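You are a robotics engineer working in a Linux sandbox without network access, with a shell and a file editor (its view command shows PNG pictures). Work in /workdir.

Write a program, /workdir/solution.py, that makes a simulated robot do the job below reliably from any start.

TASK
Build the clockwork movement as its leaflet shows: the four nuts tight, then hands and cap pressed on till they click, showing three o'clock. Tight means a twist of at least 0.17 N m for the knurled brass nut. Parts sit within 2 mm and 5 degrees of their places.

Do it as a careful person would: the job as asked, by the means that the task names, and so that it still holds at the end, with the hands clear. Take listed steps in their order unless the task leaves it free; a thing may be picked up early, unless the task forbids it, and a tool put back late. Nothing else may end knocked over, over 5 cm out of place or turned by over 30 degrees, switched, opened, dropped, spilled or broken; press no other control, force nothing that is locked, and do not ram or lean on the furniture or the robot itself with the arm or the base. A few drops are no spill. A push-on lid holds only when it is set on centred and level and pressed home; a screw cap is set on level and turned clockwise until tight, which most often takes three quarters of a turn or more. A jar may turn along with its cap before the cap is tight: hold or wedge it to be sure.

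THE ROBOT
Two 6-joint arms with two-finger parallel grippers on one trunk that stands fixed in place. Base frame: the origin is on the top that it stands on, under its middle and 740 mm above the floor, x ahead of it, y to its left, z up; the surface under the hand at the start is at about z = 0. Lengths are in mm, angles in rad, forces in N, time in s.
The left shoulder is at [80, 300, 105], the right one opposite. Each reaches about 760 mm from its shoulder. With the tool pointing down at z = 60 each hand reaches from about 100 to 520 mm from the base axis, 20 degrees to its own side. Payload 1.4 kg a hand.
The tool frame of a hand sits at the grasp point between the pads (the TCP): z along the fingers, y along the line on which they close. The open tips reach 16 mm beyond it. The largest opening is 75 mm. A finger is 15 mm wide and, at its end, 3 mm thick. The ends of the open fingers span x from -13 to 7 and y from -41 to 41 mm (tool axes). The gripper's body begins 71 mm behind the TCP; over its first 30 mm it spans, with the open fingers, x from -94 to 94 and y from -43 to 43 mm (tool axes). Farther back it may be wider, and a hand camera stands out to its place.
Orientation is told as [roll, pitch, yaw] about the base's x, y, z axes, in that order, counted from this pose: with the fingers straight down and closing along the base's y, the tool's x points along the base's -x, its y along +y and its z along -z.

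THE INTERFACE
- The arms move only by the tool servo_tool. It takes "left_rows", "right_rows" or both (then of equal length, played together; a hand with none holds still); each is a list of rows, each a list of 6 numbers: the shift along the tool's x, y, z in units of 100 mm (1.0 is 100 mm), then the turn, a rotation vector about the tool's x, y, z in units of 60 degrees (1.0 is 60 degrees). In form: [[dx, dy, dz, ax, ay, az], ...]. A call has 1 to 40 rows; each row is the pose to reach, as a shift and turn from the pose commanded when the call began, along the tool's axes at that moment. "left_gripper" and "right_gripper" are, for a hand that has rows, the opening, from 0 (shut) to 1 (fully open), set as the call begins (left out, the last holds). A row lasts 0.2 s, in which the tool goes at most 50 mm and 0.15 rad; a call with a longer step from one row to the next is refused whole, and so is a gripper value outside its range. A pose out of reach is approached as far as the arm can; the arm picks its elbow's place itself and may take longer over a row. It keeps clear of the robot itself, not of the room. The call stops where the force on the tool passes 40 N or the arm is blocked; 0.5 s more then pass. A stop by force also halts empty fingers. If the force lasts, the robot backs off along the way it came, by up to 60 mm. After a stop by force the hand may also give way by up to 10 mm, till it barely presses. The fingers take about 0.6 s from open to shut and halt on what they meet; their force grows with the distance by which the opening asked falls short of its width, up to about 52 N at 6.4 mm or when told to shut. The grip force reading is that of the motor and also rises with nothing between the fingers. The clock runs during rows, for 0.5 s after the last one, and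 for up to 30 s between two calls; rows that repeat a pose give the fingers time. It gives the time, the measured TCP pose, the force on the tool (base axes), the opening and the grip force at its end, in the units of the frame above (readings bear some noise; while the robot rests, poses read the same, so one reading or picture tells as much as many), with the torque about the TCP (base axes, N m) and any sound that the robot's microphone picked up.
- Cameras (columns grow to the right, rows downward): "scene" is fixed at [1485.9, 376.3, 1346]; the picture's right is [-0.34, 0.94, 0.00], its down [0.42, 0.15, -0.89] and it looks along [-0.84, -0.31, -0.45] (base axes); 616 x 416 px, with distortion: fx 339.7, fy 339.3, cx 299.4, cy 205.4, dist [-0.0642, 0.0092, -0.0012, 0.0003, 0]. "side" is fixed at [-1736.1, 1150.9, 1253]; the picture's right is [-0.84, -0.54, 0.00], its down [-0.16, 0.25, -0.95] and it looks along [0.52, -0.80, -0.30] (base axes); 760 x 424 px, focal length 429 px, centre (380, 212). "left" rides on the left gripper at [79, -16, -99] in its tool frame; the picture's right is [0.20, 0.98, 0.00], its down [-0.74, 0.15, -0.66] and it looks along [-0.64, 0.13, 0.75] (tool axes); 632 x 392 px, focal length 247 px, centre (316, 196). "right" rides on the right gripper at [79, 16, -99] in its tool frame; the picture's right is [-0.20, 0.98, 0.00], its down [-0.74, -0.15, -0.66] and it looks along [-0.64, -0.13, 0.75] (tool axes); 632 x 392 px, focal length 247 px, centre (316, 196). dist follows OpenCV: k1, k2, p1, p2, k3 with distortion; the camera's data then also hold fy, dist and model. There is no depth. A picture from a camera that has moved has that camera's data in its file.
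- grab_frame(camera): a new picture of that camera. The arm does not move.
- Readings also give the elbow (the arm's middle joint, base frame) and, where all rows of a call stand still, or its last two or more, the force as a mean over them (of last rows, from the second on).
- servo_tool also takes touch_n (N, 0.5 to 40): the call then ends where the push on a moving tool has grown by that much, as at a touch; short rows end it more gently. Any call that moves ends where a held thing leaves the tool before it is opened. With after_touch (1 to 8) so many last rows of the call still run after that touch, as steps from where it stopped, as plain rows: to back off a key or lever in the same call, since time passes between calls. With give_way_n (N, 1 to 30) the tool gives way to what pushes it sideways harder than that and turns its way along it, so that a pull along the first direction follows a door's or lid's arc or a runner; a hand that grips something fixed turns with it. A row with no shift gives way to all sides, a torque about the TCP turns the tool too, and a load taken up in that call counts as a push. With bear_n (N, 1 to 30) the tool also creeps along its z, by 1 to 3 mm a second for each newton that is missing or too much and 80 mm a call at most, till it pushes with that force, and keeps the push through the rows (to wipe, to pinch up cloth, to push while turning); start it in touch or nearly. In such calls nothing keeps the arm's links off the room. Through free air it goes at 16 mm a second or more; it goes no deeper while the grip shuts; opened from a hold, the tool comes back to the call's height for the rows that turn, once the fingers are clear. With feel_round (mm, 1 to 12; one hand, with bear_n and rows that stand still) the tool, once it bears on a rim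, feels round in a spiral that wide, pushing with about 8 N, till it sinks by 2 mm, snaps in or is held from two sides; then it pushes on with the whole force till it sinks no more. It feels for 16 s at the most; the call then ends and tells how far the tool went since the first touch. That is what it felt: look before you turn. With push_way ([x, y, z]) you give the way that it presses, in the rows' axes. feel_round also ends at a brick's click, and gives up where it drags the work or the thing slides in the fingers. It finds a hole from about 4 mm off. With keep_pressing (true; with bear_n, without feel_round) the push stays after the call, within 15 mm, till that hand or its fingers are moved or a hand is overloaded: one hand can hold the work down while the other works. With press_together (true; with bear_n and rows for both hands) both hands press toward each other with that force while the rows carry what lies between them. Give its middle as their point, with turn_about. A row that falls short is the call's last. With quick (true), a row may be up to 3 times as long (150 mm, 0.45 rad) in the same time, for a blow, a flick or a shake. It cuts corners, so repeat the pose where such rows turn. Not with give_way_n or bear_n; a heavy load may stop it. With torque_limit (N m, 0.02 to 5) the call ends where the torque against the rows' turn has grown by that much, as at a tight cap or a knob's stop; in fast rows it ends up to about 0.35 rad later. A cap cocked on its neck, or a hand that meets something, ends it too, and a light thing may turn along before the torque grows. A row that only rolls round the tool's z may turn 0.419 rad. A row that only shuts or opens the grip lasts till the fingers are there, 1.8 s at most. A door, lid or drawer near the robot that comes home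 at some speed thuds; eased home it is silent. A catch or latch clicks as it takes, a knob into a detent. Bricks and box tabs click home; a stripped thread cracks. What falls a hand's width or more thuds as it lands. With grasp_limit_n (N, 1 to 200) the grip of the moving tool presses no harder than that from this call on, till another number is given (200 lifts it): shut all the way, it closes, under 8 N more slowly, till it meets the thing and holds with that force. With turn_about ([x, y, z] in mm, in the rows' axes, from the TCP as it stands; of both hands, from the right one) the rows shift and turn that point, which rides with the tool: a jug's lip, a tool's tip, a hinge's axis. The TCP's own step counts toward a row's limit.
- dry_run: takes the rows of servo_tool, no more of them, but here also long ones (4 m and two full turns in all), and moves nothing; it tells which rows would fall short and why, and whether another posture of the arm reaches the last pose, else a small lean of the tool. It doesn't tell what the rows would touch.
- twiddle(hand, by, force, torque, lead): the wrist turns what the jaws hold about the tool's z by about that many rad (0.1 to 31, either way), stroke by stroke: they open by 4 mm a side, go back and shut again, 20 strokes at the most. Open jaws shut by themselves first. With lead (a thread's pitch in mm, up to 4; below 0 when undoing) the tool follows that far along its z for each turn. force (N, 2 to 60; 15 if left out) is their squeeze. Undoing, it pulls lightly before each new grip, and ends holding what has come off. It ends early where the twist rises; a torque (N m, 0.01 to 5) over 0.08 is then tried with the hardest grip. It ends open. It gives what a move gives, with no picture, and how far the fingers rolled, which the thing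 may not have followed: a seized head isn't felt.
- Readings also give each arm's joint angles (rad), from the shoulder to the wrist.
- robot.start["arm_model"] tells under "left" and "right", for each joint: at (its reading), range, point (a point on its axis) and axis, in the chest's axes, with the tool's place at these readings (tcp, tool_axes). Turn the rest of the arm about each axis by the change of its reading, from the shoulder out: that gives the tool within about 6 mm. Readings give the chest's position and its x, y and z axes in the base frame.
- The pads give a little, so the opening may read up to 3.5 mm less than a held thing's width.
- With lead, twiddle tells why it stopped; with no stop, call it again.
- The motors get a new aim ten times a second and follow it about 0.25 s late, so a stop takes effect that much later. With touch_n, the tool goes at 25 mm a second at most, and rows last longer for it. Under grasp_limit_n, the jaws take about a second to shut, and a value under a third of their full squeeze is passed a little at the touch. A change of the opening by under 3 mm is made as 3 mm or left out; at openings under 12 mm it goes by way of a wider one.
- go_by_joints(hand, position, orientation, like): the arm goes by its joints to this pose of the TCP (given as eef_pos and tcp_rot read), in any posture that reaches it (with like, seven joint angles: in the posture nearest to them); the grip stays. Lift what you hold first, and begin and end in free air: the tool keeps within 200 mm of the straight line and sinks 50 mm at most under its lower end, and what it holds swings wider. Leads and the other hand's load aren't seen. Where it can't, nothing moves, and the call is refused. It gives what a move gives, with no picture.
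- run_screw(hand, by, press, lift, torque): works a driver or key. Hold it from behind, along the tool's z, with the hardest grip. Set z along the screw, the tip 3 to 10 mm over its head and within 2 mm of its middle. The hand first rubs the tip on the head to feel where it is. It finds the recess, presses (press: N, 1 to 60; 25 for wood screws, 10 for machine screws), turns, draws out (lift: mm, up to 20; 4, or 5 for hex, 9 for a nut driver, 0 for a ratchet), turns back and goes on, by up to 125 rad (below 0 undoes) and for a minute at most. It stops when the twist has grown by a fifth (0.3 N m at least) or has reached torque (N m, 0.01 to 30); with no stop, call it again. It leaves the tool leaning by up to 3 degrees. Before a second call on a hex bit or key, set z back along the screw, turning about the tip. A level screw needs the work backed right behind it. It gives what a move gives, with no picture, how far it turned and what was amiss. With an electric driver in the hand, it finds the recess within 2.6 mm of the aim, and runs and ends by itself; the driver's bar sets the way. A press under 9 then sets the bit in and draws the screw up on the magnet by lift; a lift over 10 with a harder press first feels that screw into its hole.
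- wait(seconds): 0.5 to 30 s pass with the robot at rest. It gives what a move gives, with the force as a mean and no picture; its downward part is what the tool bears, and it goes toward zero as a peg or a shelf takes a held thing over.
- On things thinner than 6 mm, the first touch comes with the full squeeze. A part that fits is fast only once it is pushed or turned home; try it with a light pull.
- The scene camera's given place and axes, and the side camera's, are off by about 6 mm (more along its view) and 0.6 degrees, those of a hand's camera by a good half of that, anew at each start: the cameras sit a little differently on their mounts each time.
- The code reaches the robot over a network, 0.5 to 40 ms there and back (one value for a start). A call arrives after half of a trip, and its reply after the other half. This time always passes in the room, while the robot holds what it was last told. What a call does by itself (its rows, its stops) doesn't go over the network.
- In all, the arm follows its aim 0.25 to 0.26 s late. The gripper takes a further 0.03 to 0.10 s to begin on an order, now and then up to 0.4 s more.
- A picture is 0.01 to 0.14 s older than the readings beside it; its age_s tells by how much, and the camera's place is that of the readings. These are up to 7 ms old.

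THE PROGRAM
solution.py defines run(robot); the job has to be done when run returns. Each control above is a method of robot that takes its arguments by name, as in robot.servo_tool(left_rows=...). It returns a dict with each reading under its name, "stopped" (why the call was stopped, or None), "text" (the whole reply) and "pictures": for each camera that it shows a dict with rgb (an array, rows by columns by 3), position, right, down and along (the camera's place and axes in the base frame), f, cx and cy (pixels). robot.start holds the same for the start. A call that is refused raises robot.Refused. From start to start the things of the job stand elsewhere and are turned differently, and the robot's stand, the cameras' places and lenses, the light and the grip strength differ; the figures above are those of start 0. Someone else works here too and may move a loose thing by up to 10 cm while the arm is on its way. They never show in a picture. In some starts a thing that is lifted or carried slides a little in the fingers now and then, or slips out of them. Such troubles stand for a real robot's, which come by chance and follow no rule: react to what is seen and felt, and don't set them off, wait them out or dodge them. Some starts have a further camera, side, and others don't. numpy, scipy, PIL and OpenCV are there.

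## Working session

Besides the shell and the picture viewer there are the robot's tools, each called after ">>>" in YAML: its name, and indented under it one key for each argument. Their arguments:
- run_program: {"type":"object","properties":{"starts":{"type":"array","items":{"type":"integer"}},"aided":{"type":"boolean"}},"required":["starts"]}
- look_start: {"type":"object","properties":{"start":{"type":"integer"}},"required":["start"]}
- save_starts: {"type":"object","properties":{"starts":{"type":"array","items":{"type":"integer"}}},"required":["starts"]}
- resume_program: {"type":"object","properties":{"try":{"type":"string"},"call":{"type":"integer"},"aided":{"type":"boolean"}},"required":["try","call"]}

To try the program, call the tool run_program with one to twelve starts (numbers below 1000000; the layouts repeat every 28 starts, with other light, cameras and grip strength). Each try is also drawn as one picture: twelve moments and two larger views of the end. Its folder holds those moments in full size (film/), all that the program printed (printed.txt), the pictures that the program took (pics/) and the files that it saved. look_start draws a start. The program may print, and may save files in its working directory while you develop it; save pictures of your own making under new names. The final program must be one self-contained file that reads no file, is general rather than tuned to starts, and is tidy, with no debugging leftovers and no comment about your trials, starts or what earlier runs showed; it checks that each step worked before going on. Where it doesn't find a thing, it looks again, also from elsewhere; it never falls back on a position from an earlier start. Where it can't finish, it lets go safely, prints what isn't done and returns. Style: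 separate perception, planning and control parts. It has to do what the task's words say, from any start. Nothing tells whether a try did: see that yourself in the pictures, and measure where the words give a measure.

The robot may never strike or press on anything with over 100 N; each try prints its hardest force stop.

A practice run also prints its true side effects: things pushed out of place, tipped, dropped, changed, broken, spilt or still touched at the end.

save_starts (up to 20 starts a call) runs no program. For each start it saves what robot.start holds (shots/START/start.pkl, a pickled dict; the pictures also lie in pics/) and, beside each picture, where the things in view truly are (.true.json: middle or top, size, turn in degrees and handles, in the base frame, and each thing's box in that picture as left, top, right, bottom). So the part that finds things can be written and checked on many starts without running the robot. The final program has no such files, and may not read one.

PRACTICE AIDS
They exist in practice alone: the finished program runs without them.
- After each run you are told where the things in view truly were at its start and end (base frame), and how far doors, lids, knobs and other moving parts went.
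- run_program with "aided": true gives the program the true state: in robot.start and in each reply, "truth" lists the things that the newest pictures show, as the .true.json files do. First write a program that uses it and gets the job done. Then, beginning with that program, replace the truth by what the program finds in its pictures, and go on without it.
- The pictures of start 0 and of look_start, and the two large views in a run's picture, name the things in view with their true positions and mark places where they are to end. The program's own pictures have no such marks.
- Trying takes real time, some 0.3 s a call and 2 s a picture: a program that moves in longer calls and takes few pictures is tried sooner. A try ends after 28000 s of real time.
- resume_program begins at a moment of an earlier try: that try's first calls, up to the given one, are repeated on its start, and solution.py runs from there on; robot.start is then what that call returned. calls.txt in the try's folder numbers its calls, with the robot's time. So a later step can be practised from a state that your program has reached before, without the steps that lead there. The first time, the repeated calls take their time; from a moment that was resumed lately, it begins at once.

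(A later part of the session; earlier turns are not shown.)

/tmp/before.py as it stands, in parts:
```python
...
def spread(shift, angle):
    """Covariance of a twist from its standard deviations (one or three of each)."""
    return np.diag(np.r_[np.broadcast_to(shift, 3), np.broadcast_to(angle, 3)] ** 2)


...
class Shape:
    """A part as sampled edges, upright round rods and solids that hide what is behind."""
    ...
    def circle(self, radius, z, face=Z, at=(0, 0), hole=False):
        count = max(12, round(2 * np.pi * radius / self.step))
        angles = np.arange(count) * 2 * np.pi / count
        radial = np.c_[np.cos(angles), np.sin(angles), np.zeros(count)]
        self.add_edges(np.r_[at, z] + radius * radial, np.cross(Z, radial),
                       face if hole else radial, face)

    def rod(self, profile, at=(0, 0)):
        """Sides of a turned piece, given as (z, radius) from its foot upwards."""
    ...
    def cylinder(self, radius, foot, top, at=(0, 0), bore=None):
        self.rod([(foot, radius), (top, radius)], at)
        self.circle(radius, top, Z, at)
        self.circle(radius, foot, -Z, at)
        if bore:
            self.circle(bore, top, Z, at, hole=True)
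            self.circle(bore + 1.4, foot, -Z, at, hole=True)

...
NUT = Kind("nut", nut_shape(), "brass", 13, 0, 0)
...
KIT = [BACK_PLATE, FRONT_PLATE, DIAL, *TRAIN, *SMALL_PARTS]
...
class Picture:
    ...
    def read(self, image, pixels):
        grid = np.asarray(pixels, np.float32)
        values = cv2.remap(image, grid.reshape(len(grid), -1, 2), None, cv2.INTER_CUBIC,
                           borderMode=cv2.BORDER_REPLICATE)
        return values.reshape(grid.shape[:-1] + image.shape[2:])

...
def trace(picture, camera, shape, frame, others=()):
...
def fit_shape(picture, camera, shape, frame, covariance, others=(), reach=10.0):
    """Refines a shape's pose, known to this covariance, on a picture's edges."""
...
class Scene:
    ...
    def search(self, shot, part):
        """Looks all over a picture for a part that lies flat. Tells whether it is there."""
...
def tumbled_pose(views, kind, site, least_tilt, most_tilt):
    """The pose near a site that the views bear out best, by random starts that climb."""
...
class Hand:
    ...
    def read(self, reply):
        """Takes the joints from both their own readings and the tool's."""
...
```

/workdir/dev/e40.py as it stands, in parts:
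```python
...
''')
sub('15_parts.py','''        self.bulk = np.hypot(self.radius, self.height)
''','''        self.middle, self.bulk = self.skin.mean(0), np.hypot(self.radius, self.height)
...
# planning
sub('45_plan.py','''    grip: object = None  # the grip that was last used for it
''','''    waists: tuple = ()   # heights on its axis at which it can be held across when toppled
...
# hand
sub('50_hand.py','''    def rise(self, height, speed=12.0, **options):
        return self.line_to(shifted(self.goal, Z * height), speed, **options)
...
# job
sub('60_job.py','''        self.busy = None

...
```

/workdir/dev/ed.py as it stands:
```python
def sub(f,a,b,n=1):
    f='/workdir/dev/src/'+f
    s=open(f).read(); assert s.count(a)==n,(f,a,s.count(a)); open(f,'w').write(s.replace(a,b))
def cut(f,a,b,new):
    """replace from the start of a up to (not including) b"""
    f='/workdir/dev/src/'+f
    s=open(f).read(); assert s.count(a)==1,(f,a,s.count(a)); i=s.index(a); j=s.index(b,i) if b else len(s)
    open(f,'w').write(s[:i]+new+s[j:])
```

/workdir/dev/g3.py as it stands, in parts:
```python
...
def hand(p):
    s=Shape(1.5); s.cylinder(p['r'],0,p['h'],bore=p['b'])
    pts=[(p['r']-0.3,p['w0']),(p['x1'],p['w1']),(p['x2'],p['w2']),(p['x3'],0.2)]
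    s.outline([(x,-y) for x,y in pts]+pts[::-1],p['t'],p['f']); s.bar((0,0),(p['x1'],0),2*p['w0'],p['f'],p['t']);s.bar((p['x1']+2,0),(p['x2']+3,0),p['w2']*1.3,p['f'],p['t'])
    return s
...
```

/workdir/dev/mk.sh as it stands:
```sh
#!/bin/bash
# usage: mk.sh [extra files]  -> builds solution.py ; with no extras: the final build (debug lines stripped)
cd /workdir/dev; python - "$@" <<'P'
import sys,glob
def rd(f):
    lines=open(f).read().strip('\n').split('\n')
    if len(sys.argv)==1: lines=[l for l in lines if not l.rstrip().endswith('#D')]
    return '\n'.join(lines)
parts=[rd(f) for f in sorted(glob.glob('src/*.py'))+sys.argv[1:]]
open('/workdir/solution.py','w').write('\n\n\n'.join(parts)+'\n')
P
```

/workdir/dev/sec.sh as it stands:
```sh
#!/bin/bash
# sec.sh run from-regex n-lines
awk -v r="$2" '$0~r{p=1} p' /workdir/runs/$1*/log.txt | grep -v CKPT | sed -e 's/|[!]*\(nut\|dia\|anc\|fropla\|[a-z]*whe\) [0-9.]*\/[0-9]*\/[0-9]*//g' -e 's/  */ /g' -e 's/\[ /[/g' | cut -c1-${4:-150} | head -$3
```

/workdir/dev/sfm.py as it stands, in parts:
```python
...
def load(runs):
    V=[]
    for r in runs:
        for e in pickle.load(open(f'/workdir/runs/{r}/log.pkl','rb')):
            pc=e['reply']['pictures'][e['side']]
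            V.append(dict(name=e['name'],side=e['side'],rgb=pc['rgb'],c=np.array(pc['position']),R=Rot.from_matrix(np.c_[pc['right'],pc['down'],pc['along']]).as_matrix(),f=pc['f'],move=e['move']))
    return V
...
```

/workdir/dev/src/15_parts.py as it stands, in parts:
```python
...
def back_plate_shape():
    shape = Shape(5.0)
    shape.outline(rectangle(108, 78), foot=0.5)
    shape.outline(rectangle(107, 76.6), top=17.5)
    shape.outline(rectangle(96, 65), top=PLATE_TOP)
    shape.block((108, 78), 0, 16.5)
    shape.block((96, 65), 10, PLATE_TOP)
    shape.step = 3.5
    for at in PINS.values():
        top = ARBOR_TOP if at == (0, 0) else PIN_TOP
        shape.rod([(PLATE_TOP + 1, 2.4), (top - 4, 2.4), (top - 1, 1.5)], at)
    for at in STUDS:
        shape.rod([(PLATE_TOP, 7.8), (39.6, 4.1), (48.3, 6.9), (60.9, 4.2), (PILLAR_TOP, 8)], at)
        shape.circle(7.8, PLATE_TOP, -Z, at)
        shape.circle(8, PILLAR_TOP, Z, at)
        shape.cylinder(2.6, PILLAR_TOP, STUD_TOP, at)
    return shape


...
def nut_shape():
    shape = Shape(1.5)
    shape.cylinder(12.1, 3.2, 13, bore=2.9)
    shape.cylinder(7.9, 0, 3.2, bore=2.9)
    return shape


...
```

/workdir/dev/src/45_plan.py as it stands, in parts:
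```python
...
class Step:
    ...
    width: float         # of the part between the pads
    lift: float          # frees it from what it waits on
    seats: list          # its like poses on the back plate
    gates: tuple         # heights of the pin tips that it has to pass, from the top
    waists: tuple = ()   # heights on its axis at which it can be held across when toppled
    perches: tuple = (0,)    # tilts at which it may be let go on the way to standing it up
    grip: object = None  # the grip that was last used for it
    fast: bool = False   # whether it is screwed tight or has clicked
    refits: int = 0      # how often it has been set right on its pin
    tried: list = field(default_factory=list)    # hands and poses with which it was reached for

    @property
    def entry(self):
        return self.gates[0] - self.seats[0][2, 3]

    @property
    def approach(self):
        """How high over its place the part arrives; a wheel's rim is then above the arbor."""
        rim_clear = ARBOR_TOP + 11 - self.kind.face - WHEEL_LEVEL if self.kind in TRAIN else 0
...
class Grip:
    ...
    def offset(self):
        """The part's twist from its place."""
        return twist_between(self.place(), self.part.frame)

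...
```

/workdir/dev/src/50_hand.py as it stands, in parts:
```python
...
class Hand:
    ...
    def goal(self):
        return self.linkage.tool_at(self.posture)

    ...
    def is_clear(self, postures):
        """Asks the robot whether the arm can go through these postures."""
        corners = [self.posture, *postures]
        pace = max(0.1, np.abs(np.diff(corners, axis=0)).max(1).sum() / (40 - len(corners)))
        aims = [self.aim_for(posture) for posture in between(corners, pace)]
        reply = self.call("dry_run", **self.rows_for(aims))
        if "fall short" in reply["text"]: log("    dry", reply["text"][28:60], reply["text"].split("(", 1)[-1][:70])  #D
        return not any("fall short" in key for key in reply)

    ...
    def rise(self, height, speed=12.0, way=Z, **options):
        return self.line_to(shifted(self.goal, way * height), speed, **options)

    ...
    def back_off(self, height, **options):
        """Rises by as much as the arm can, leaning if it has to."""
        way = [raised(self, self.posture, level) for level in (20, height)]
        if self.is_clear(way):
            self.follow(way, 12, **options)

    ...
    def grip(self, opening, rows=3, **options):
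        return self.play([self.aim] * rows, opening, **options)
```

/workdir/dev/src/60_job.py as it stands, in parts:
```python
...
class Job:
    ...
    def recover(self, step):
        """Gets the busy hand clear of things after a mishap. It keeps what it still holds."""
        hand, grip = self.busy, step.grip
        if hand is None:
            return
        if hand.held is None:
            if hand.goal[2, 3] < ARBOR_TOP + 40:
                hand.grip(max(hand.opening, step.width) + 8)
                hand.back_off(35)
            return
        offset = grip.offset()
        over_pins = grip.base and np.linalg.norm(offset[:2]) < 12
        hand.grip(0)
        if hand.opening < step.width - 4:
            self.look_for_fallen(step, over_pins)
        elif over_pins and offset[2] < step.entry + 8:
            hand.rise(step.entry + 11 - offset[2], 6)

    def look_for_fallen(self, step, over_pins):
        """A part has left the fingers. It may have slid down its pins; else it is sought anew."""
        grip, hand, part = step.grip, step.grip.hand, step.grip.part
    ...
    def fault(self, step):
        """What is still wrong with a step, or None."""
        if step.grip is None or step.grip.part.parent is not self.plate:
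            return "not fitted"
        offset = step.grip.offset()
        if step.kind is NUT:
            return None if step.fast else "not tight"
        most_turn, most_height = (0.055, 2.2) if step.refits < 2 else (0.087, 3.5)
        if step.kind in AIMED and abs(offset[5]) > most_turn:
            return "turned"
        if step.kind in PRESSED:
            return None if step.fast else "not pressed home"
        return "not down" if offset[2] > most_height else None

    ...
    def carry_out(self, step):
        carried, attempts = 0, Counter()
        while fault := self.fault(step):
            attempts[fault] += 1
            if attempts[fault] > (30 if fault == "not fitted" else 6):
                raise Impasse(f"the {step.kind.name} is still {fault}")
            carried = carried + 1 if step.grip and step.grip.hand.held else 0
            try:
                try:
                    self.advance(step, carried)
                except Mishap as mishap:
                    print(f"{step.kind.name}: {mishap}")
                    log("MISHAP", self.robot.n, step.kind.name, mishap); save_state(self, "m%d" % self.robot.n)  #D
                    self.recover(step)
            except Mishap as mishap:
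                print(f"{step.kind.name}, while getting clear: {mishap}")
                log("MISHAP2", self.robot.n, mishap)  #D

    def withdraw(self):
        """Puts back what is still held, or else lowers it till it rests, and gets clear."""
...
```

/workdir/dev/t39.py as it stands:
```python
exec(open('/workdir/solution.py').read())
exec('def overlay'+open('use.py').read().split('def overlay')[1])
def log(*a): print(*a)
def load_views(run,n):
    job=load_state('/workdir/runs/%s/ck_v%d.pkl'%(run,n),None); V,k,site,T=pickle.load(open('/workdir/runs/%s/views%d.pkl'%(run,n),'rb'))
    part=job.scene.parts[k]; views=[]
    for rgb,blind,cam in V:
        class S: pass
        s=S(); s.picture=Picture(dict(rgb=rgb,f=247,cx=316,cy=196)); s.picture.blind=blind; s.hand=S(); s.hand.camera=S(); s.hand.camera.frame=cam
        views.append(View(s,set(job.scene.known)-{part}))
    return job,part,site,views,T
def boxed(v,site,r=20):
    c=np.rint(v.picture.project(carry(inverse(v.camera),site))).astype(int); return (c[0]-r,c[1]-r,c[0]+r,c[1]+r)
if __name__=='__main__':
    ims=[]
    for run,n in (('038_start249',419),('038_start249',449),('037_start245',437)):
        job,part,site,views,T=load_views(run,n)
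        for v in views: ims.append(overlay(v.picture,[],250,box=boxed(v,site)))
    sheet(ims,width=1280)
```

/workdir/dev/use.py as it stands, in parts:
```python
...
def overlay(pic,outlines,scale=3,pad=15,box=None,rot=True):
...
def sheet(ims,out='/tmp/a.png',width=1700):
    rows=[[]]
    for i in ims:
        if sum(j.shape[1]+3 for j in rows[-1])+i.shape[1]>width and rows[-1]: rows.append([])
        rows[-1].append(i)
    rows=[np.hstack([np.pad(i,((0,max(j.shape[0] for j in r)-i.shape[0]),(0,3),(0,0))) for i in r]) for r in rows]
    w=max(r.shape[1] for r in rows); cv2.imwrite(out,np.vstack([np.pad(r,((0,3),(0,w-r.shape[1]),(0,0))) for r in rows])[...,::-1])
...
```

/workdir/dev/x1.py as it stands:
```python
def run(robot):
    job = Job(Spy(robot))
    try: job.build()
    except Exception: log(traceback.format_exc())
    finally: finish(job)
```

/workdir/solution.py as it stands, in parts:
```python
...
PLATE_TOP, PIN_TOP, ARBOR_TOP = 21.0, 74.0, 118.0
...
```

```bash
cd /workdir/dev; sed -n 299,392p ../runs/040_start253/log.txt | grep -v "CKPT" | sed -e 's/|[!]*\(dia\|anc\|fropla\|[a-z]*whe\|houhan\|minhan\|cap\) [0-9.]*\/[0-9]*\/[0-9]*//g' -e 's/  */ /g' -e 's/\[ /[/g' | cut -c1-170 | awk '!/stroke/ || n++<4'; ls ../runs/040_start253 | grep views
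```

```text
nut right room 8.5 lean 18/18 score 12.4 [204. -293. 0.]
 travel 699 spare 2.0 [1.0 -0.5 2.7 | 0.0 -0.6 0.0]
 look 700 right nut 0.79/100/3
 settle 703 [0.6 -0.9 1.4] [-0.2 -0.2 -0.8]
 at grip [0.4 -0.6 -0.0 | -0.1 0.0 -0.1]
 width 23.8 [0.0 -1.0 -0.1 | -0.2 0.2 0.3]
 look 707 right held [0.1 -0.0 -0.4 | 0.1 -0.5 0.1]|nut 0.79/66/1
 true: brassnu [203, -299, 25, 0, 1]
 ! call 709 stopped in row 9 (right hand): the held thing left the tool; the commanded pose is now the measured one []
MISHAP 709 nut stopped in row 9 (right hand): the held thing left the tool; the commanded pose is now the measured one
 look 715 right dia 0.70/111/1|+nut 0.71
 look 718 right dia 0.65/180/3|nut 0.71/84/11
 look 721 right bacpla 0.54/336/2|nut 0.73/64/3|nut 0.78/99/10
 look 724 right dia 0.58/132/3|nut 0.75/99/9
 look 727 right dia 0.68/179/7|nut 0.66/98/12
 look 731 right nut 0.74/99/7
 look 734 right dia 0.60/116/3|nut 0.76/100/6
 look 737 right dia 0.59/180/1|nut 0.73/100/6
 look 740 right !!minhan 0.00/132/11|nut 0.71/99/8
 look 743 right dia 0.63/180/2|nut 0.68/99/15
 pose [258. -226. 5.] tilt 2 218 0.70 [0.77, 0.79, 0.76, 0.77, 0.75]
 pose [260. -229. 7.] tilt 60 49 0.39 [0.5, 0.5, 0.51, 0.38, 0.26]
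 pose [258. -227. 9.] tilt 177 199 0.54 [0.59, 0.58, 0.55, 0.56, 0.59]
 pose [258. -226. 4.] tilt 0 231 0.70 [0.78, 0.79, 0.76, 0.78, 0.76]
 dry row 25, 26 (row 25: the arm woul row 25: the arm would meet the robot's body; short by 5.0 mm and 0.0 r
 dry row 26, 27 (row 26: the arm woul row 26: the arm would meet the robot's body; short by 7.0 mm and 0.0 r
 dry row 26, 27 (row 26: the arm woul row 26: the arm would meet the robot's body; short by 7.0 mm and 0.0 r
 dry row 27 (row 27: the arm would me row 27: the arm would meet the robot's body; short by 6.0 mm and 0.0 r
 dry row 26, 27 (row 26: the arm woul row 26: the arm would meet the robot's body; short by 6.0 mm and 0.0 r
 dry row 25, 26 (row 25: the arm woul row 25: the arm would meet the robot's body; short by 4.0 mm and 0.0 r
 dry row 30 (row 30: the arm would me row 30: the arm would meet the robot's body; short by 21.0 mm and 0.0 
 dry row 31 (row 31: the arm would m row 31: the arm would meet the robot's body; short by 10.0 mm and 0.0 
 dry row 31 (row 31: the arm would m row 31: the arm would meet the robot's body; short by 12.0 mm and 0.0 
 dry row 30 (row 30: the arm would m row 30: the arm would meet the robot's body; short by 9.0 mm and 0.0 r
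 dry row 30 (row 30: the arm would m row 30: the arm would meet the robot's body; short by 16.0 mm and 0.0 
 dry row 30 (row 30: the arm would m row 30: the arm would meet the robot's body; short by 12.0 mm and 0.0 
 dry row 30 (row 30: the arm would m row 30: the arm would meet the robot's body; short by 6.0 mm and 0.0 r
 dry row 29 (row 29: the arm would m row 29: the arm would meet the robot's body; short by 6.0 mm and 0.0 r
 dry row 23, 24 (row 23: the arm wou row 23: the arm would meet the robot's body; short by 8.0 mm and 0.0 r
nut right room 7.6 lean 18/19 score 11.5 [258. -226. -1.]
 travel 800 spare 2.0 [2.4 -1.4 3.6 | 0.1 -0.3 -0.5]
 look 801 right dia 0.65/156/12|nut 0.71/94/7
 settle 804 [-1.2 0.3 1. ] [-0.3 -0. -0.6]
 at grip [0.4 -0.5 -0.0 | 0.1 -0.2 0.3]
 width 23.8 [-0.3 -1.3 -0.3 | 0.0 0.1 0.3]
 look 808 right held [-0.8 0.2 0.0 | -0.5 -0.9 0.5]|nut 0.77/64/4
 true: brassnu [260, -234, 23, 0, 179]
 travel 812 spare 2.0 [0.1 -0.2 -4.9 | -0.7 0.5 0.1]
 look 813 right held [-1.0 -0.5 1.0 | 0.4 0.1 4.3]|nut 0.64/61/3|bacpla 0.60/231/8|nut 0.68/107/1
 true: brassnu [186, 152, 109, 0, 178]
 settle 814 [-0.4 0.4 -0.2]
 gate 815 t 817 [-0.4 1.0 4.6 | 0.5 -0.5 -0.1] F [0. 0.8 1.6] w 23.8
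 look 817 right held [-4.2 -1.7 0.5 | 1.2 -13.3 15.5]|nut 0.69/58/9|bacpla 0.60/198/2|nut 0.68/107/1
 true: brassnu [183, 154, 111, 0, 178]
 settle 820 [-0.7 0.9 -0.1] [-0.1 -0.2 1.7] [-0.1 0.1 0.7]
 gate 821 t 827 [-0.8 0.4 4.4 | 0.4 0.4 -0.0] F [-0.2 -0.7 1.9] w 23.8
 look 823 right held [-2.1 0.2 1.3 | -2.1 -2.8 3.9]|nut 0.64/62/0|bacpla 0.58/96/8
 true: brassnu [184, 154, 111, 0, 165]
 settle 824 [-0.3 -0.4 -0.2]
 gate 825 t 834 [-1.1 -0.2 4.7 | 0.6 1.0 -0.1] F [1.8 1.4 3.1] w 23.8
 stirred 827 t 840 [0.7 0.6 -1.1 | 0.5 0.5 -0.4] F [0. -0.5 -1.3] w 23.8
 lowered 828 t 841 [0.6 0.8 -3.3 | 0.6 0.6 -0.4] F [0. 0.1 -0.8] w 23.8
 look 829 right held [-0.6 0.0 0.4 | 1.3 2.0 2.6]|nut 0.60/59/1|bacpla 0.63/198/4|nut 0.72/108/1
 true: brassnu [186, 154, 93, 0, 176]
 seated 829 t 841 [-0.0 0.7 -2.6 | 1.1 6.1 1.8] F [0. 0.1 -0.8] w 23.8
 look 832 right bacpla 0.62/143/6|nut 0.76/67/0|nut 0.62/88/1
 true: brassnu [185, 154, 89, 0, 180]
 released 832 t 845 [-1.2 -0.5 -4.2 | -6.6 4.0 -2.9] F [-0.4 -1.1 0. ] w 36.9
 tighten left stroke 3.36 tilt 0.00
 travel 836 spare 1.6 [-0.6 0.4 1.5 | -0.4 0.3 0.3]
 look 837 left bacpla 0.63/325/3|nut 0.68/114/0|nut 0.57/94/1
 settle 839 [-1.1 0.1 0.1] [0.1 0.4 -0.1]
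 stroke 842 True 3.36 tip [1. -0.3 -0.4] [1.2 -1.2 1.4] [0.02 0.03 0. ] 23.4
 stroke 844 True 3.36 tip [1.5 0.1 -0.2] [-0.6 1.4 0.7] [-0.03 -0.01 0.01] 23.8
 stroke 846 True 3.36 tip [0.9 -0.2 -0.2] [0.3 -0.2 0.1] [0.03 0.02 0.01] 23.2
 look 877 left bacpla 0.70/240/5|nut 0.64/93/5
 nut at [-79.55 51.8 77.59] turned 57.1 False
views743.pkl
```

```bash
cd /workdir/dev; cat > t47.py <<'E'
__name__='x'; exec(open('t39.py').read())
ims=[]
job,part,site,views,T=load_views('040_start253',743); print([t for t in (T['things'] if isinstance(T,dict) else T) if 'nut' in t['name']])
F=tumbled_pose(views,part.kind,site,2.1,3.2); print(F.round(2))
for v in views: ims.append(overlay(v.picture,[],250,box=boxed(v,site,28)))
for v in views: ims.append(overlay(v.picture,[trace(v.picture,v.camera,part.kind.shape,F)],250,box=boxed(v,site,28)))
for v in views: ims.append(overlay(v.picture,[trace(v.picture,v.camera,part.kind.shape,part.frame)],250,box=boxed(v,site,28)))
sheet(ims,width=1280)
E
python t47.py; ls ../runs/*/views*.pkl | wc -l; grep -l "tilt 17[0-9] " ../runs/03[6-9]*/log.txt
```

```text
[]
[[   0.21   -0.98    0.01  258.19]
 [  -0.98   -0.21    0.02 -226.49]
 [  -0.01   -0.01   -1.     14.48]
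 [   0.      0.      0.      1.  ]]
170
../runs/037_start241/log.txt
../runs/037_start245/log.txt
../runs/038_start228/log.txt
../runs/038_start240/log.txt
../runs/038_start249/log.txt
../runs/039_start243/log.txt
../runs/039_start247/log.txt
../runs/039_start249/log.txt
```

View /tmp/a.png

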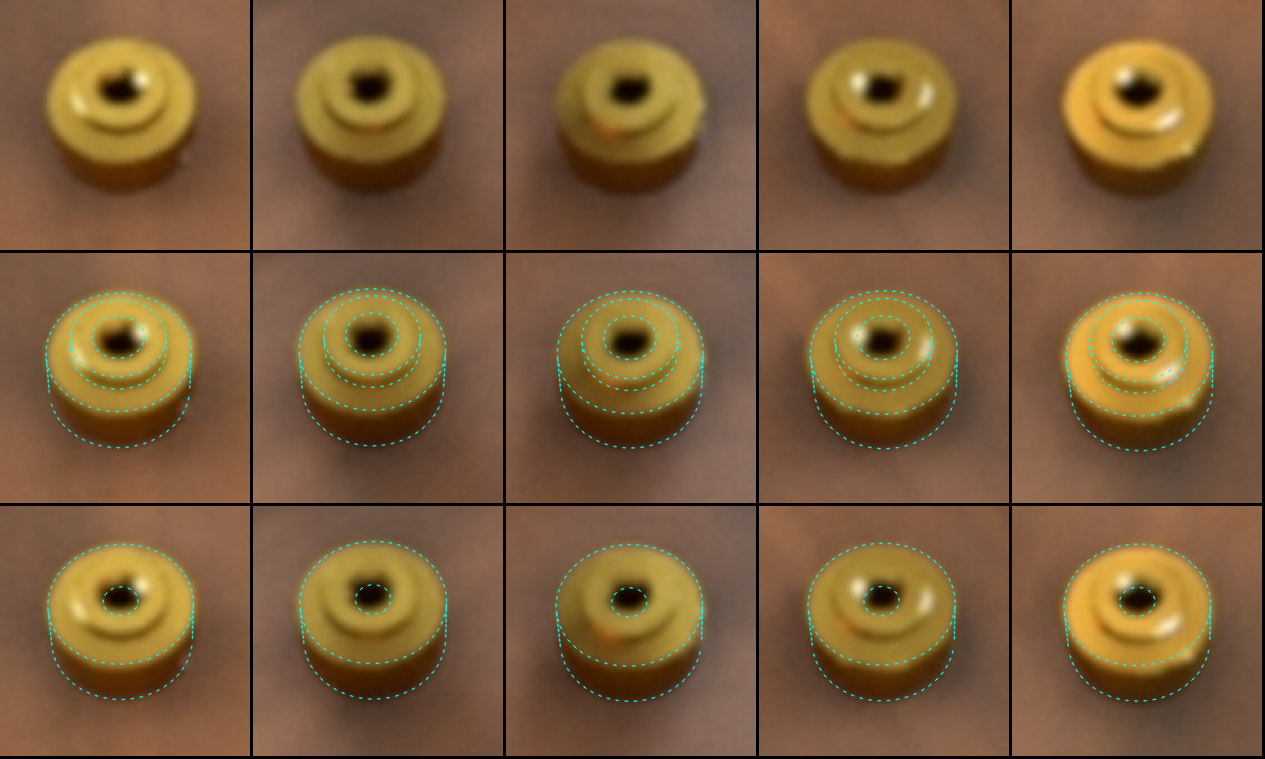

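```bash
cd /workdir/dev; cat > t48.py <<'E'
__name__='x'; exec(open('t39.py').read())
import re,os
rows=[]
for f in sorted(glob.glob('/workdir/runs/*/views*.pkl')):
    run=f.split('/')[-2]; n=int(re.findall(r'views(\d+)',f)[0])
    V,k,site,T=pickle.load(open(f,'rb'))
    if KIT[k] is not NUT: continue
    T=T['things'] if isinstance(T,dict) else T
    t=[t for t in (T or []) if 'nut' in t['name'] and np.linalg.norm(np.subtract(t['centre'],site)[:2])<15]
    L=open('/workdir/runs/%s/log.txt'%run).read(); i=L.index('CKPT v%d '%n); rest=L[i:]
    poses=re.findall(r'tilt (\d+) (-?\d+) ([\d.]+)',rest[:700])
    m=re.search(r'brassnu \[([^\]]*)\]',rest)
    print(run,n,site.round(),t and t[0]['tilt'],m and m.group(1),[':'.join(p) for p in poses])
E
python t48.py; grep -h -A12 "^nut" ../runs/040*/log.txt | grep -E "lowered|released" | sed -e 's/.*\[\(.*\)|.*/\1/' | head -0; for t in lowered released; do for d in ../runs/040*; do awk -v t=$t '/^nut/{p=1} /^dial/{p=0} p&&$1==t' $d/log.txt; done | sed -e 's/^[^[]*\[//' | awk '{printf "%s ",$3}'; echo; done
```

```text
-0.5 0.0 0.2 1.1 -1.8 -1.2 -0.7 0.1 0.1 -2.0 0.4 -0.7 -1.3 -0.7 0.7 -0.6 -1.6 -1.7 0.2 -0.2 0.1 -1.1 0.3 0.2 -0.4 -1.4 0.1 0.0 -0.3 0.0 -0.2 -0.0 -0.8 0.3 -3.3 -1.5 -0.8 -0.0 0.5 -0.6 -0.3 1.4 -0.7 0.7 -0.6 -0.8 1.0 -0.5 
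-0.5 0.3 0.1 -0.1 -1.0 -0.6 -0.5 -0.2 0.7 -0.9 0.1 -0.7 -0.6 0.0 1.0 -0.4 -1.4 -1.0 -0.4 -0.3 0.1 -0.2 0.1 -0.0 -0.2 -1.0 -0.1 0.1 -0.2 0.5 -0.3 0.2 -0.4 0.3 -4.2 -0.2 -0.3 0.1 0.7 -0.4 0.5 0.9 -0.5 -1.4 -0.4 -0.8 0.5 -0.4 Traceback (most recent call last):
  File "/workdir/dev/t48.py", line 6, in <module>
    V,k,site,T=pickle.load(open(f,'rb'))
    ^^^^^^^^^^
ValueError: not enough values to unpack (expected 4, got 2)
```

```bash
cd /workdir/dev; sed -i 's/    V,k,site,T=pickle.load(open(f,.rb.))/    D=pickle.load(open(f,"rb"))\n    if len(D)!=4: continue\n    V,k,site,T=D/' t48.py; python t48.py | cut -c1-170
```

```text
037_start241 143 [180. -68.  16.] 90 191, -69, 30, 0, 90 ['91:211:0.60', '90:212:0.60', '92:213:0.61']
037_start241 202 [199. -90.   5.] 0 96, -62, 21, 0, 1 ['5:277:0.81', '6:273:0.80', '175:167:0.50', '0:308:0.81']
037_start241 317 [169. -67.   7.] 20 179, -67, 23, 0, 19 ['22:249:0.74', '21:247:0.74', '157:132:0.46', '0:155:0.56']
037_start241 370 [170.  -9.   5.] 0 None ['4:273:0.80', '6:272:0.80', '179:166:0.50', '0:304:0.81']
037_start241 83 [240. -73.   5.] 0 180, -94, 21, 0, 0 ['5:255:0.77', '5:253:0.76', '179:146:0.48', '0:283:0.77']
037_start245 143 [204. -84.   5.] 90 199, -87, 28, 0, 90 ['91:219:0.62', '89:222:0.62', '89:221:0.62', '0:18:0.33']
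037_start245 206 [212. -94.   5.] 0 110, -102, 27, 0, 2 ['7:260:0.78', '3:267:0.79', '180:151:0.48', '0:298:0.80']
037_start245 265 [281. -84.   4.] 180 277, -92, 24, 0, 179 ['6:207:0.69', '177:270:0.63', '177:269:0.63', '0:230:0.70']
037_start245 321 [233. -47.   6.] 90 230, -51, 28, 0, 89 ['88:224:0.63', '90:223:0.63', '90:222:0.63', '0:22:0.34']
037_start245 383 [185. -50.   5.] 0 125, -46, 26, 0, 1 ['3:272:0.80', '5:271:0.80', '177:157:0.49', '0:301:0.80']
037_start245 491 [272. -64.   5.] 0 None ['6:267:0.79', '6:267:0.79', '176:151:0.48', '0:298:0.80']
037_start245 88 [268. -53.   3.] [] 265, -63, 22, 0, 179 ['6:225:0.71', '179:288:0.65', '178:292:0.65', '0:255:0.73']
040_start253 743 [ 258. -226.    4.] [] 260, -234, 23, 0, 179 ['2:218:0.70', '60:49:0.39', '177:199:0.54', '0:231:0.70']
```

```bash
cd /workdir/dev; cat > t49.py <<'E'
__name__='x'; exec(open('t39.py').read())
def log(*a): pass
def variant(b,top):
    s=Shape(1.5); s.cylinder(12.1,3.2,13); s.circle(2.9,13,Z,hole=True)
    s.rod([(0,7.9),(3.2,7.9)]); s.circle(b,0,-Z,hole=True)
    if top&1: s.circle(7.9,0,-Z)
    if top&2: s.circle(7.9,3.2,Z)
    return s
VS={'old':NUT.shape,'b2.9':variant(2.9,3),'b2.9 1':variant(2.9,1),'b2.9 2':variant(2.9,2),'b3.3':variant(3.3,3),'b2.9 0':variant(2.9,0)}
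for run,n,w in (('037_start245',265,'inv'),('037_start245',88,'inv'),('040_start253',743,'inv'),('037_start241',202,'up'),('037_start241',83,'up'),('037_start245',206,'up'),('037_start245',383,'up')):
    job,part,site,views,T=load_views(run,n); out=[]
    NUT.shape=VS['b2.9']
    F=[tumbled_pose(views,NUT,site,*t) for t in ((0,1),(2.1,3.2))]
    for name,s in VS.items():
        r=[]
        for f in F:
            fits=[fit_shape(v.picture,v.camera,s,f,spread(1.5,0.04)) for v in views]; c=sum(x.count+10 for x in fits); su=sum(x.support*x.count for x in fits)/c
            r.append('%.0f(%.2f)'%((su-.3)*c,su))
        out.append(name+' '+'/'.join(r))
    print(w,' | '.join(out),flush=True)
E
python t49.py
```

```text
inv old 204(0.67)/264(0.62) | b2.9 204(0.67)/279(0.65) | b2.9 1 204(0.67)/251(0.64) | b2.9 2 204(0.67)/258(0.70) | b3.3 204(0.67)/285(0.65) | b2.9 0 204(0.67)/232(0.71)
inv old 227(0.72)/290(0.65) | b2.9 227(0.72)/300(0.67) | b2.9 1 227(0.72)/275(0.68) | b2.9 2 227(0.72)/279(0.74) | b3.3 227(0.72)/304(0.67) | b2.9 0 227(0.72)/254(0.75)
inv old 215(0.69)/200(0.54) | b2.9 215(0.69)/233(0.59) | b2.9 1 215(0.69)/214(0.59) | b2.9 2 215(0.69)/257(0.70) | b3.3 215(0.69)/232(0.59) | b2.9 0 215(0.69)/238(0.72)
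up old 275(0.80)/168(0.50) | b2.9 275(0.80)/156(0.49) | b2.9 1 275(0.80)/177(0.54) | b2.9 2 275(0.80)/206(0.62) | b3.3 275(0.80)/157(0.49) | b2.9 0 275(0.80)/227(0.70)
up old 245(0.75)/147(0.48) | b2.9 245(0.75)/135(0.47) | b2.9 1 245(0.75)/157(0.52) | b2.9 2 245(0.75)/183(0.59) | b3.3 245(0.75)/135(0.47) | b2.9 0 245(0.75)/206(0.66)
up old 266(0.79)/149(0.48) | b2.9 266(0.79)/142(0.48) | b2.9 1 266(0.79)/163(0.52) | b2.9 2 266(0.79)/193(0.60) | b3.3 266(0.79)/142(0.47) | b2.9 0 266(0.79)/214(0.68)
up old 270(0.79)/153(0.48) | b2.9 270(0.79)/143(0.48) | b2.9 1 270(0.79)/166(0.53) | b2.9 2 270(0.79)/195(0.61) | b3.3 270(0.79)/144(0.48) | b2.9 0 270(0.79)/218(0.68)
```

```bash
cd /workdir/dev; python - <<'E'
from ed import *
cut('15_parts.py','    shape.cylinder(12.1, 3.2, 13, bore=2.9)','    return shape','''    shape.cylinder(12.1, 3.2, 13)
    shape.rod([(0, 7.9), (3.2, 7.9)])
    shape.circle(7.9, 3.2)
    shape.circle(2.9, 0, -Z, hole=True)
    shape.circle(2.9, 13, Z, hole=True)
''')
E
./sec.sh 040_start251 "^minute hand" 200 175 | grep -v "settle\|travel" | sed -e 's/|[!]*\(cap\|houhan\|bacpla\) [0-9.]*\/[0-9]*\/[0-9]*//g' -e 's/ F \[.*//' | head -64
```

```text
minute hand left room 4.2 lean 4/5 score 11.0 [129. 39. 1.]
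 look 1031 left bacpla 0.60/193/18|minhan 0.78/116/9
 at grip [1.7 -0.8 1.9 | -0.0 0.1 -0.3]
 width 11.8 [1.6 -0.4 1.3 | -0.2 0.2 -0.3]
 look 1041 left held [1.1 0.1 -0.3 | -0.6 -3.4 0.2]|minhan 0.76/84/2
 true: minutha [164, 47, 26, -83, 1]
 look 1046 left held [1.1 0.1 -0.3 | -0.6 -3.4 0.2]|!!minhan 0.54/92/20|NEAR minhan False 0.53
 true: minutha [344, 98, 126, -99, 36]
 gate 1049 t 1288 [-0.2 -0.5 20.1 | -1.1 -0.7 0.2]
 look 1051 left held [0.8 0.1 1.5 | -0.8 -3.5 0.1]|!!minhan 0.54/92/18|NEAR minhan False 0.54
 true: minutha [346, 96, 120, -98, 35]
 gate 1055 t 1298 [0.4 -0.6 18.6 | -0.9 -1.1 -0.1]
 look 1057 left held [5.4 -1.4 -2.5 | 7.2 29.7 1.8]|minhan 0.70/88/0
 gate 1060 t 1309 [0.3 0.0 18.2 | -0.3 -0.4 -0.2]
 stirred 1062 t 1316 [0.1 -1.6 18.3 | -1.7 -0.1 -1.0]
 look 1064 left held [6.0 -1.3 -3.1 | 7.2 31.1 2.0]|minhan 0.78/88/1
 true: minutha [349, 91, 133, -90, 4]
 gate 1068 t 1325 [0.1 -0.5 18.3 | -0.6 -0.2 -0.1]
 stirred 1070 t 1332 [1.8 -2.3 18.5 | -1.3 -0.1 -0.7]
 look 1072 left held [6.0 -1.4 -3.2 | 7.7 31.2 2.1]|minhan 0.80/88/1
 true: minutha [352, 90, 132, -89, 4]
 gate 1075 t 1339 [0.5 0.1 18.1 | -0.8 -0.8 -0.1]
 stirred 1077 t 1346 [1.2 -2.9 18.3 | -1.1 0.2 -1.1]
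MISHAP 1078 minute hand it does not go on its pin
 look 1084 left held [6.1 -1.5 -3.4 | 7.4 31.8 2.1]|minhan 0.79/88/1
 true: minutha [349, 95, 137, -88, 5]
 gate 1089 t 1361 [-1.0 -0.3 18.1 | -0.6 -0.5 -0.5]
 look 1091 left held [6.3 -1.4 -3.7 | 6.9 32.2 1.9]|minhan 0.78/88/1
 true: minutha [349, 94, 129, -88, 5]
 gate 1095 t 1370 [0.3 -0.3 18.2 | -0.8 0.0 -0.0]
 look 1097 left held [6.5 -1.3 -3.9 | 6.2 32.4 1.5]|minhan 0.78/88/1
 true: minutha [349, 92, 126, -89, 4]
 gate 1104 t 1384 [-0.3 -0.2 18.2 | -0.7 -0.7 -0.0]
 stirred 1106 t 1391 [0.1 -1.8 18.5 | -1.2 -0.1 -0.8]
 look 1108 left held [6.5 -1.3 -3.9 | 5.7 31.9 0.7]|minhan 0.79/89/1
 true: minutha [351, 91, 133, -90, 4]
 gate 1111 t 1399 [-0.1 -0.3 18.0 | -0.5 -0.5 0.2]
 stirred 1113 t 1406 [0.3 -1.5 18.2 | -1.6 0.2 -0.7]
 look 1115 left held [6.7 -1.2 -4.2 | 5.0 33.1 0.7]|minhan 0.77/89/0
 true: minutha [349, 91, 130, -90, 4]
 gate 1118 t 1413 [-0.4 0.2 18.3 | -0.5 -0.2 0.1]
 stirred 1120 t 1420 [2.4 -3.0 18.2 | -1.6 -0.1 -0.6]
MISHAP 1121 minute hand it does not go on its pin
 look 1127 left held [6.7 -1.5 -3.7 | 7.9 35.6 5.2]|minhan 0.63/89/1
 true: minutha [166, 41, 26, -81, 5]
 gate 1129 t 1433 [1.3 -0.0 5.7 | -0.1 -0.2 0.6]
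 lowered 1130 t 1435 [0.6 -0.6 3.4 | -0.3 -0.3 0.4]
 look 1133 left bacpla 0.47/275/10|minhan 0.61/131/0
 true: minutha [168, 43, 4, -75, 1]
 released 1133 t 1438 [2.1 -0.1 2.7 | -0.9 4.0 4.3]
 dry row 28 (row 28: the arm would me row 28: the arm would meet the robot's body; short by 21.0 mm and 0.0 
minute hand left room 4.0 lean 2/4 score 8.5 [131. 39. 4.]
 look 1189 left minhan 0.86/130/15
 at grip [0.4 -0.9 -0.7 | -0.1 -0.3 -0.0]
 width 11.8 [0.9 -0.9 -1.5 | 0.0 0.0 -0.4]
 look 1197 left held [0.8 -0.2 -2.2 | -0.1 -0.1 -1.4]|minhan 0.79/95/2
 true: minutha [168, 45, 22, -74, 1]
 look 1202 left held [0.1 -0.1 -1.6 | 2.2 -6.9 -2.8]|minhan 0.77/97/0
 true: minutha [345, 94, 132, -88, 3]
 gate 1209 t 1484 [0.5 -0.0 7.0 | 0.1 0.0 -0.0]
 lowered 1210 t 1486 [0.8 0.5 1.2 | 0.1 -0.0 -0.1]
 look 1211 left held [0.2 -0.1 -2.0 | 2.7 -6.6 -3.1]|minhan 0.86/92/1
 true: minutha [348, 95, 110, -89, 4]
 seated 1211 t 1486 [0.5 0.1 1.7 | 0.7 -0.2 0.1]
```

```bash
cd /workdir/dev; grep -B5 -A4 "MISHAP" ../runs/040_start255/log.txt | grep -v CKPT | sed -e 's/|[!]*\(dia\|anc\|fropla\|[a-z]*whe\|houhan\|minhan\|cap\) [0-9.]*\/[0-9]*\/[0-9]*//g' -e 's/  */ /g' -e 's/\[ /[/g' | cut -c1-150; echo; grep -B6 -A8 "MISHAP.*anchor" ../runs/040_start243/log.txt | grep -v CKPT | sed -e 's/|[!]*\(dia\|fropla\|[a-z]*whe\|houhan\|minhan\|cap\) [0-9.]*\/[0-9]*\/[0-9]*//g' -e 's/  */ /g' -e 's/\[ /[/g' | cut -c1-150
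```

```text
 settle 776 [1. -0.8 0.2] [-0.7 0.7 0.8] [0.4 -0.3 0.1]
 at grip [-0.2 0.2 0.1 | 0.2 0.1 -0.1]
 width 23.5 [-0.3 0.7 -0.0 | 0.4 0.2 -0.0]
 look 780 right held [-0.6 0.0 0.4 | 2.2 -1.2 -3.6]|nut 0.85/49/2
 true: brassnu [145, -310, 25, 0, 0]
MISHAP 782 nut right hand out of reach, approached as far as the arm can
MISHAP 785 nut right hand out of reach, approached as far as the arm can
 travel 790 spare 0.4 [-0.9 0.0 2.5 | -0.2 0.3 0.1]
 look 791 right held [-0.9 -0.1 0.6 | 3.5 -1.8 -5.9]|nut 0.81/50/1
 true: brassnu [145, -311, 36, 0, 1]

anchor left room 9.0 lean 14/14 score 15.0 [449. 223. 10.]
 travel 151 spare 0.4 [-0.2 -0.5 1.3 | 0.1 -0.1 0.1]
 look 152 left anc 0.68/208/2
 settle 154 [0.5 0.5 1.9]
 at grip [0.8 0.8 5.1 | 0.1 -0.7 0.2]
MISHAP 155 anchor something is in the fingers' way
anchor left room 9.0 lean 18/18 score 12.3 [449. 223. 10.]
 travel 160 spare 2.0 [0.9 1.3 1.7 | -0.4 0.0 -0.1]
 look 161 left anc 0.69/212/2
 settle 163 [-0.3 -0.1 1.2]
 at grip [-0.1 0.0 3.7 | 0.2 -0.5 0.1]
 width 11.3 [0.2 -0.0 -0.5 | 0.3 -0.5 0.1]
 look 168 left held [0.3 0.6 -0.1 | -0.1 0.7 1.3]|anc 0.75/172/1
```

```bash
cd /workdir/dev; python - <<'E'
import pickle,numpy as np
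np.set_printoptions(precision=2,suppress=True,linewidth=200)
c=pickle.load(open('../runs/040_start255/calls.pkl','rb'))
for n,name,kw,r in c[778:787]:
    rows=kw.get('right_rows')
    print(n,name,rows and len(rows),rows and np.array(rows[-1]),r.get('right_eef_pos'),r.get('right_joint angles'),r.get('stopped'),[(k,v) for k,v in r.items() if 'reach' in k or 'short' in k])
E
grep -A32 "MISHAP 785" ../runs/040_start255/log.txt | grep -v "CKPT\|settle\|look" | cut -c1-130
```

```text
779 servo_tool 7 [ 0.09  0.01 -0.2  -0.    0.   -0.  ] [137.7, -319.8, 32.7] [-0.632, -0.068, 0.0, 2.456, 1.185, 1.443, 0.201] None []
780 grab_frame None None None None None []
781 dry_run 23 [ 2.62  3.23  0.15  1.65  0.   -3.25] None None None [('every row is in reach', '')]
782 servo_tool 40 [ 2.12  3.25  0.01  1.5  -0.   -3.09] [153.6, -328.0, 34.7] [-0.489, -0.026, 0.0, 2.381, 1.183, 1.475, 0.077] None [('right hand out of reach, approached as far as the arm can', "row 5 (row 5: the arm would meet the robot's body; short by 4.0 mm and 0.07 rad)")]
783 servo_tool 3 [0. 0. 0. 0. 0. 0.] [153.6, -328.0, 34.7] [-0.489, -0.026, 0.0, 2.381, 1.183, 1.475, 0.077] None []
784 dry_run 22 [ 1.87  3.77 -0.16  1.47  0.05 -3.05] None None None [('every row is in reach', '')]
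785 servo_tool 40 [ 1.87  3.77 -0.16  1.47  0.05 -3.05] [153.6, -328.0, 34.7] [-0.489, -0.026, 0.0, 2.381, 1.183, 1.475, 0.077] None [('right hand out of reach, approached as far as the arm can', "row 1 (row 1: the arm would meet the robot's body; short by 5.0 mm and 0.07 rad)")]
786 servo_tool 3 [0. 0. 0. 0. 0. 0.] [153.7, -328.0, 34.7] [-0.489, -0.026, 0.0, 2.381, 1.183, 1.475, 0.077] None []
787 dry_run 5 [ 0.26 -0.02 -0.18 -0.12  0.04  0.31] None None None [('every row is in reach', '')]
MISHAP 785 nut right hand out of reach, approached as far as the arm can
    travel 790 spare 0.4 [ -0.9   0.0   2.5 | -0.2   0.3   0.1]
      true: brassnu [145, -311, 36, 0, 1]
    gate 794 t 973 [  0.3  -0.2   5.3 |  0.0  -0.1  -0.1] F [0.  0.4 0. ] w 23.5
    lowered 795 t 975 [ -0.1   0.3  -0.7 |  0.1  -0.1  -0.1] F [ 1.1 -0.8  2.7] w 23.5
    released 798 t 978 [ -0.0   0.5  -0.5 |  0.0  -0.2   0.0] F [ 0.1  0.3 -0.7] w 36.4
    dry  row 21, 22, 23 (row 21: the arm row 21: the arm would meet the robot's body; short by 12.0 mm and 0.0 
    dry  row 21, 22, 23 (row 21: the arm row 21: the arm would meet the robot's body; short by 14.0 mm and 0.0 
    dry  row 21, 22, 23 (row 21: the arm row 21: the arm would meet the robot's body; short by 23.0 mm and 0.0 
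    dry  row 21, 22, 23 (row 21: the arm row 21: the arm would meet the robot's body; short by 12.0 mm and 0.0 
    dry  row 20, 21, 22 (row 20: the arm row 20: the arm would meet the robot's body; short by 13.0 mm and 0.0 
    dry  row 21, 22, 23 (row 21: the arm row 21: the arm would meet the robot's body; short by 14.0 mm and 0.0 
    dry  row 19, 20, 21, 22 (row 19: the row 19: the arm would meet the robot's body; short by 13.0 mm and 0.03
    dry  row 19, 20, 21, 22 (row 19: the row 19: the arm would meet the robot's body; short by 10.0 mm and 0.01
    dry  row 20, 21, 22 (row 20: the arm row 20: the arm would meet the robot's body; short by 12.0 mm and 0.0 
    dry  row 19, 20, 21 (row 19: the arm row 19: the arm would meet the robot's body; short by 29.0 mm and 0.08
    dry  row 19, 20, 21 (row 19: the arm row 19: the arm would meet the robot's body; short by 28.0 mm and 0.08
    dry  row 19, 20, 21 (row 19: the arm row 19: the arm would meet the robot's body; short by 25.0 mm and 0.08
    dry  row 20, 21, 22 (row 20: the arm row 20: the arm would meet the robot's body; short by 10.0 mm and 0.0 
    dry  row 19, 20 (row 19: the arm wou row 19: the arm would meet the robot's body; short by 23.0 mm and 0.08
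    dry  row 19, 20, 21 (row 19: the arm row 19: the arm would meet the robot's body; short by 20.0 mm and 0.08
    dry  row 19, 20, 21 (row 19: the arm row 19: the arm would meet the robot's body; short by 24.0 mm and 0.08
    dry  row 22, 23, 24 (row 22: the arm row 22: the arm would meet the robot's body; short by 19.0 mm and 0.05
    dry  row 21, 22, 23 (row 21: the arm row 21: the arm would meet the robot's body; short by 28.0 mm and 0.05
    dry  row 23 (row 23: the arm would m row 23: the arm would meet the robot's body; short by 6.0 mm and 0.0 r
    dry  row 21, 22, 23 (row 21: the arm row 21: the arm would meet the robot's body; short by 21.0 mm and 0.05
    dry  row 20, 21, 22 (row 20: the arm row 20: the arm would meet the robot's body; short by 9.0 mm and 0.017
    dry  row 19, 20, 21, 22 (row 19: the row 19: the arm would meet the robot's body; short by 8.0 mm and 0.017
    dry  row 19, 20, 21 (row 19: the arm row 19: the arm would meet the robot's body; short by 24.0 mm and 0.05
```

```bash
cd /workdir/dev; grep -h "heard" ../runs/*/log.txt | sed -e 's/.*heard//' | sort | uniq -c | sort -rn | head; python - <<'E'
from ed import *
sub('50_hand.py',"pace = max(0.1, np.abs","pace = max(0.04, np.abs")
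sub('60_job.py','''        if hand.held is None:
            if hand.goal[2, 3] < ARBOR_TOP + 40:
                hand.grip(max(hand.opening, step.width) + 8)
                hand.back_off(35)
            return
''','''        low = hand.goal[2, 3] < ARBOR_TOP + 40
        if hand.held is None:
            if low:
                hand.grip(max(hand.opening, step.width) + 8)
                hand.back_off(35)
            return
''')
sub('60_job.py','''            hand.rise(step.entry + 11 - offset[2], 6)
''','''            hand.rise(step.entry + 11 - offset[2], 6)
        elif low and not over_pins:
            hand.back_off(35)
''')
sub('60_job.py',"        most_turn, most_height = (0.055, 2.2) if step.refits < 2 else (0.087, 3.5)\n",
"        lenient = step.passed or step.refits > 1\n        most_turn, most_height = (0.087, 3.5) if lenient else (0.055, 2.2)\n")
sub('60_job.py','''                log("MISHAP2", self.robot.n, mishap)  #D
''','''                log("MISHAP2", self.robot.n, mishap)  #D
        step.passed = True
''')
sub('45_plan.py','''    refits: int = 0      # how often it has been set right on its pin
''','''    refits: int = 0      # how often it has been set right on its pin
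    passed: bool = False     # whether it has been found in order
''')
E
./mk.sh hook.py x1.py; python -c "import ast;ast.parse(open('/workdir/solution.py').read())"; python - <<'E'
import pickle,glob,collections
for d in sorted(glob.glob('/workdir/runs/040*')):
    c=pickle.load(open(d+'/calls.pkl','rb')); print(d[-3:],dict(collections.Counter(x[1] for x in c)), 'maxF %.0f'%max(max(sum(v*v for v in x[3].get(s+'_contact_force',[0]))**.5 for s in ('left','right')) for x in c))
E
```

```text
    150 ', 'snap')]
      9 ', 'thud')]
      6 ', 'pop')]
      1 ', 'thud, thud, thud')]
227 {'servo_tool': 425, 'grab_frame': 95, 'dry_run': 472} maxF 18
242 {'servo_tool': 420, 'grab_frame': 99, 'dry_run': 540} maxF 18
243 {'servo_tool': 464, 'grab_frame': 110, 'dry_run': 559} maxF 21
244 {'servo_tool': 425, 'grab_frame': 95, 'dry_run': 577} maxF 21
247 {'servo_tool': 477, 'grab_frame': 103, 'dry_run': 298} maxF 21
250 {'servo_tool': 429, 'grab_frame': 96, 'dry_run': 479} maxF 15
251 {'servo_tool': 530, 'grab_frame': 108, 'dry_run': 637} maxF 17
252 {'servo_tool': 496, 'grab_frame': 104, 'dry_run': 700} maxF 24
253 {'servo_tool': 503, 'grab_frame': 92, 'dry_run': 494} maxF 8
254 {'servo_tool': 406, 'grab_frame': 93, 'dry_run': 558} maxF 23
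255 {'servo_tool': 434, 'grab_frame': 99, 'dry_run': 594} maxF 17
256 {'servo_tool': 431, 'grab_frame': 96, 'dry_run': 547} maxF 21
```

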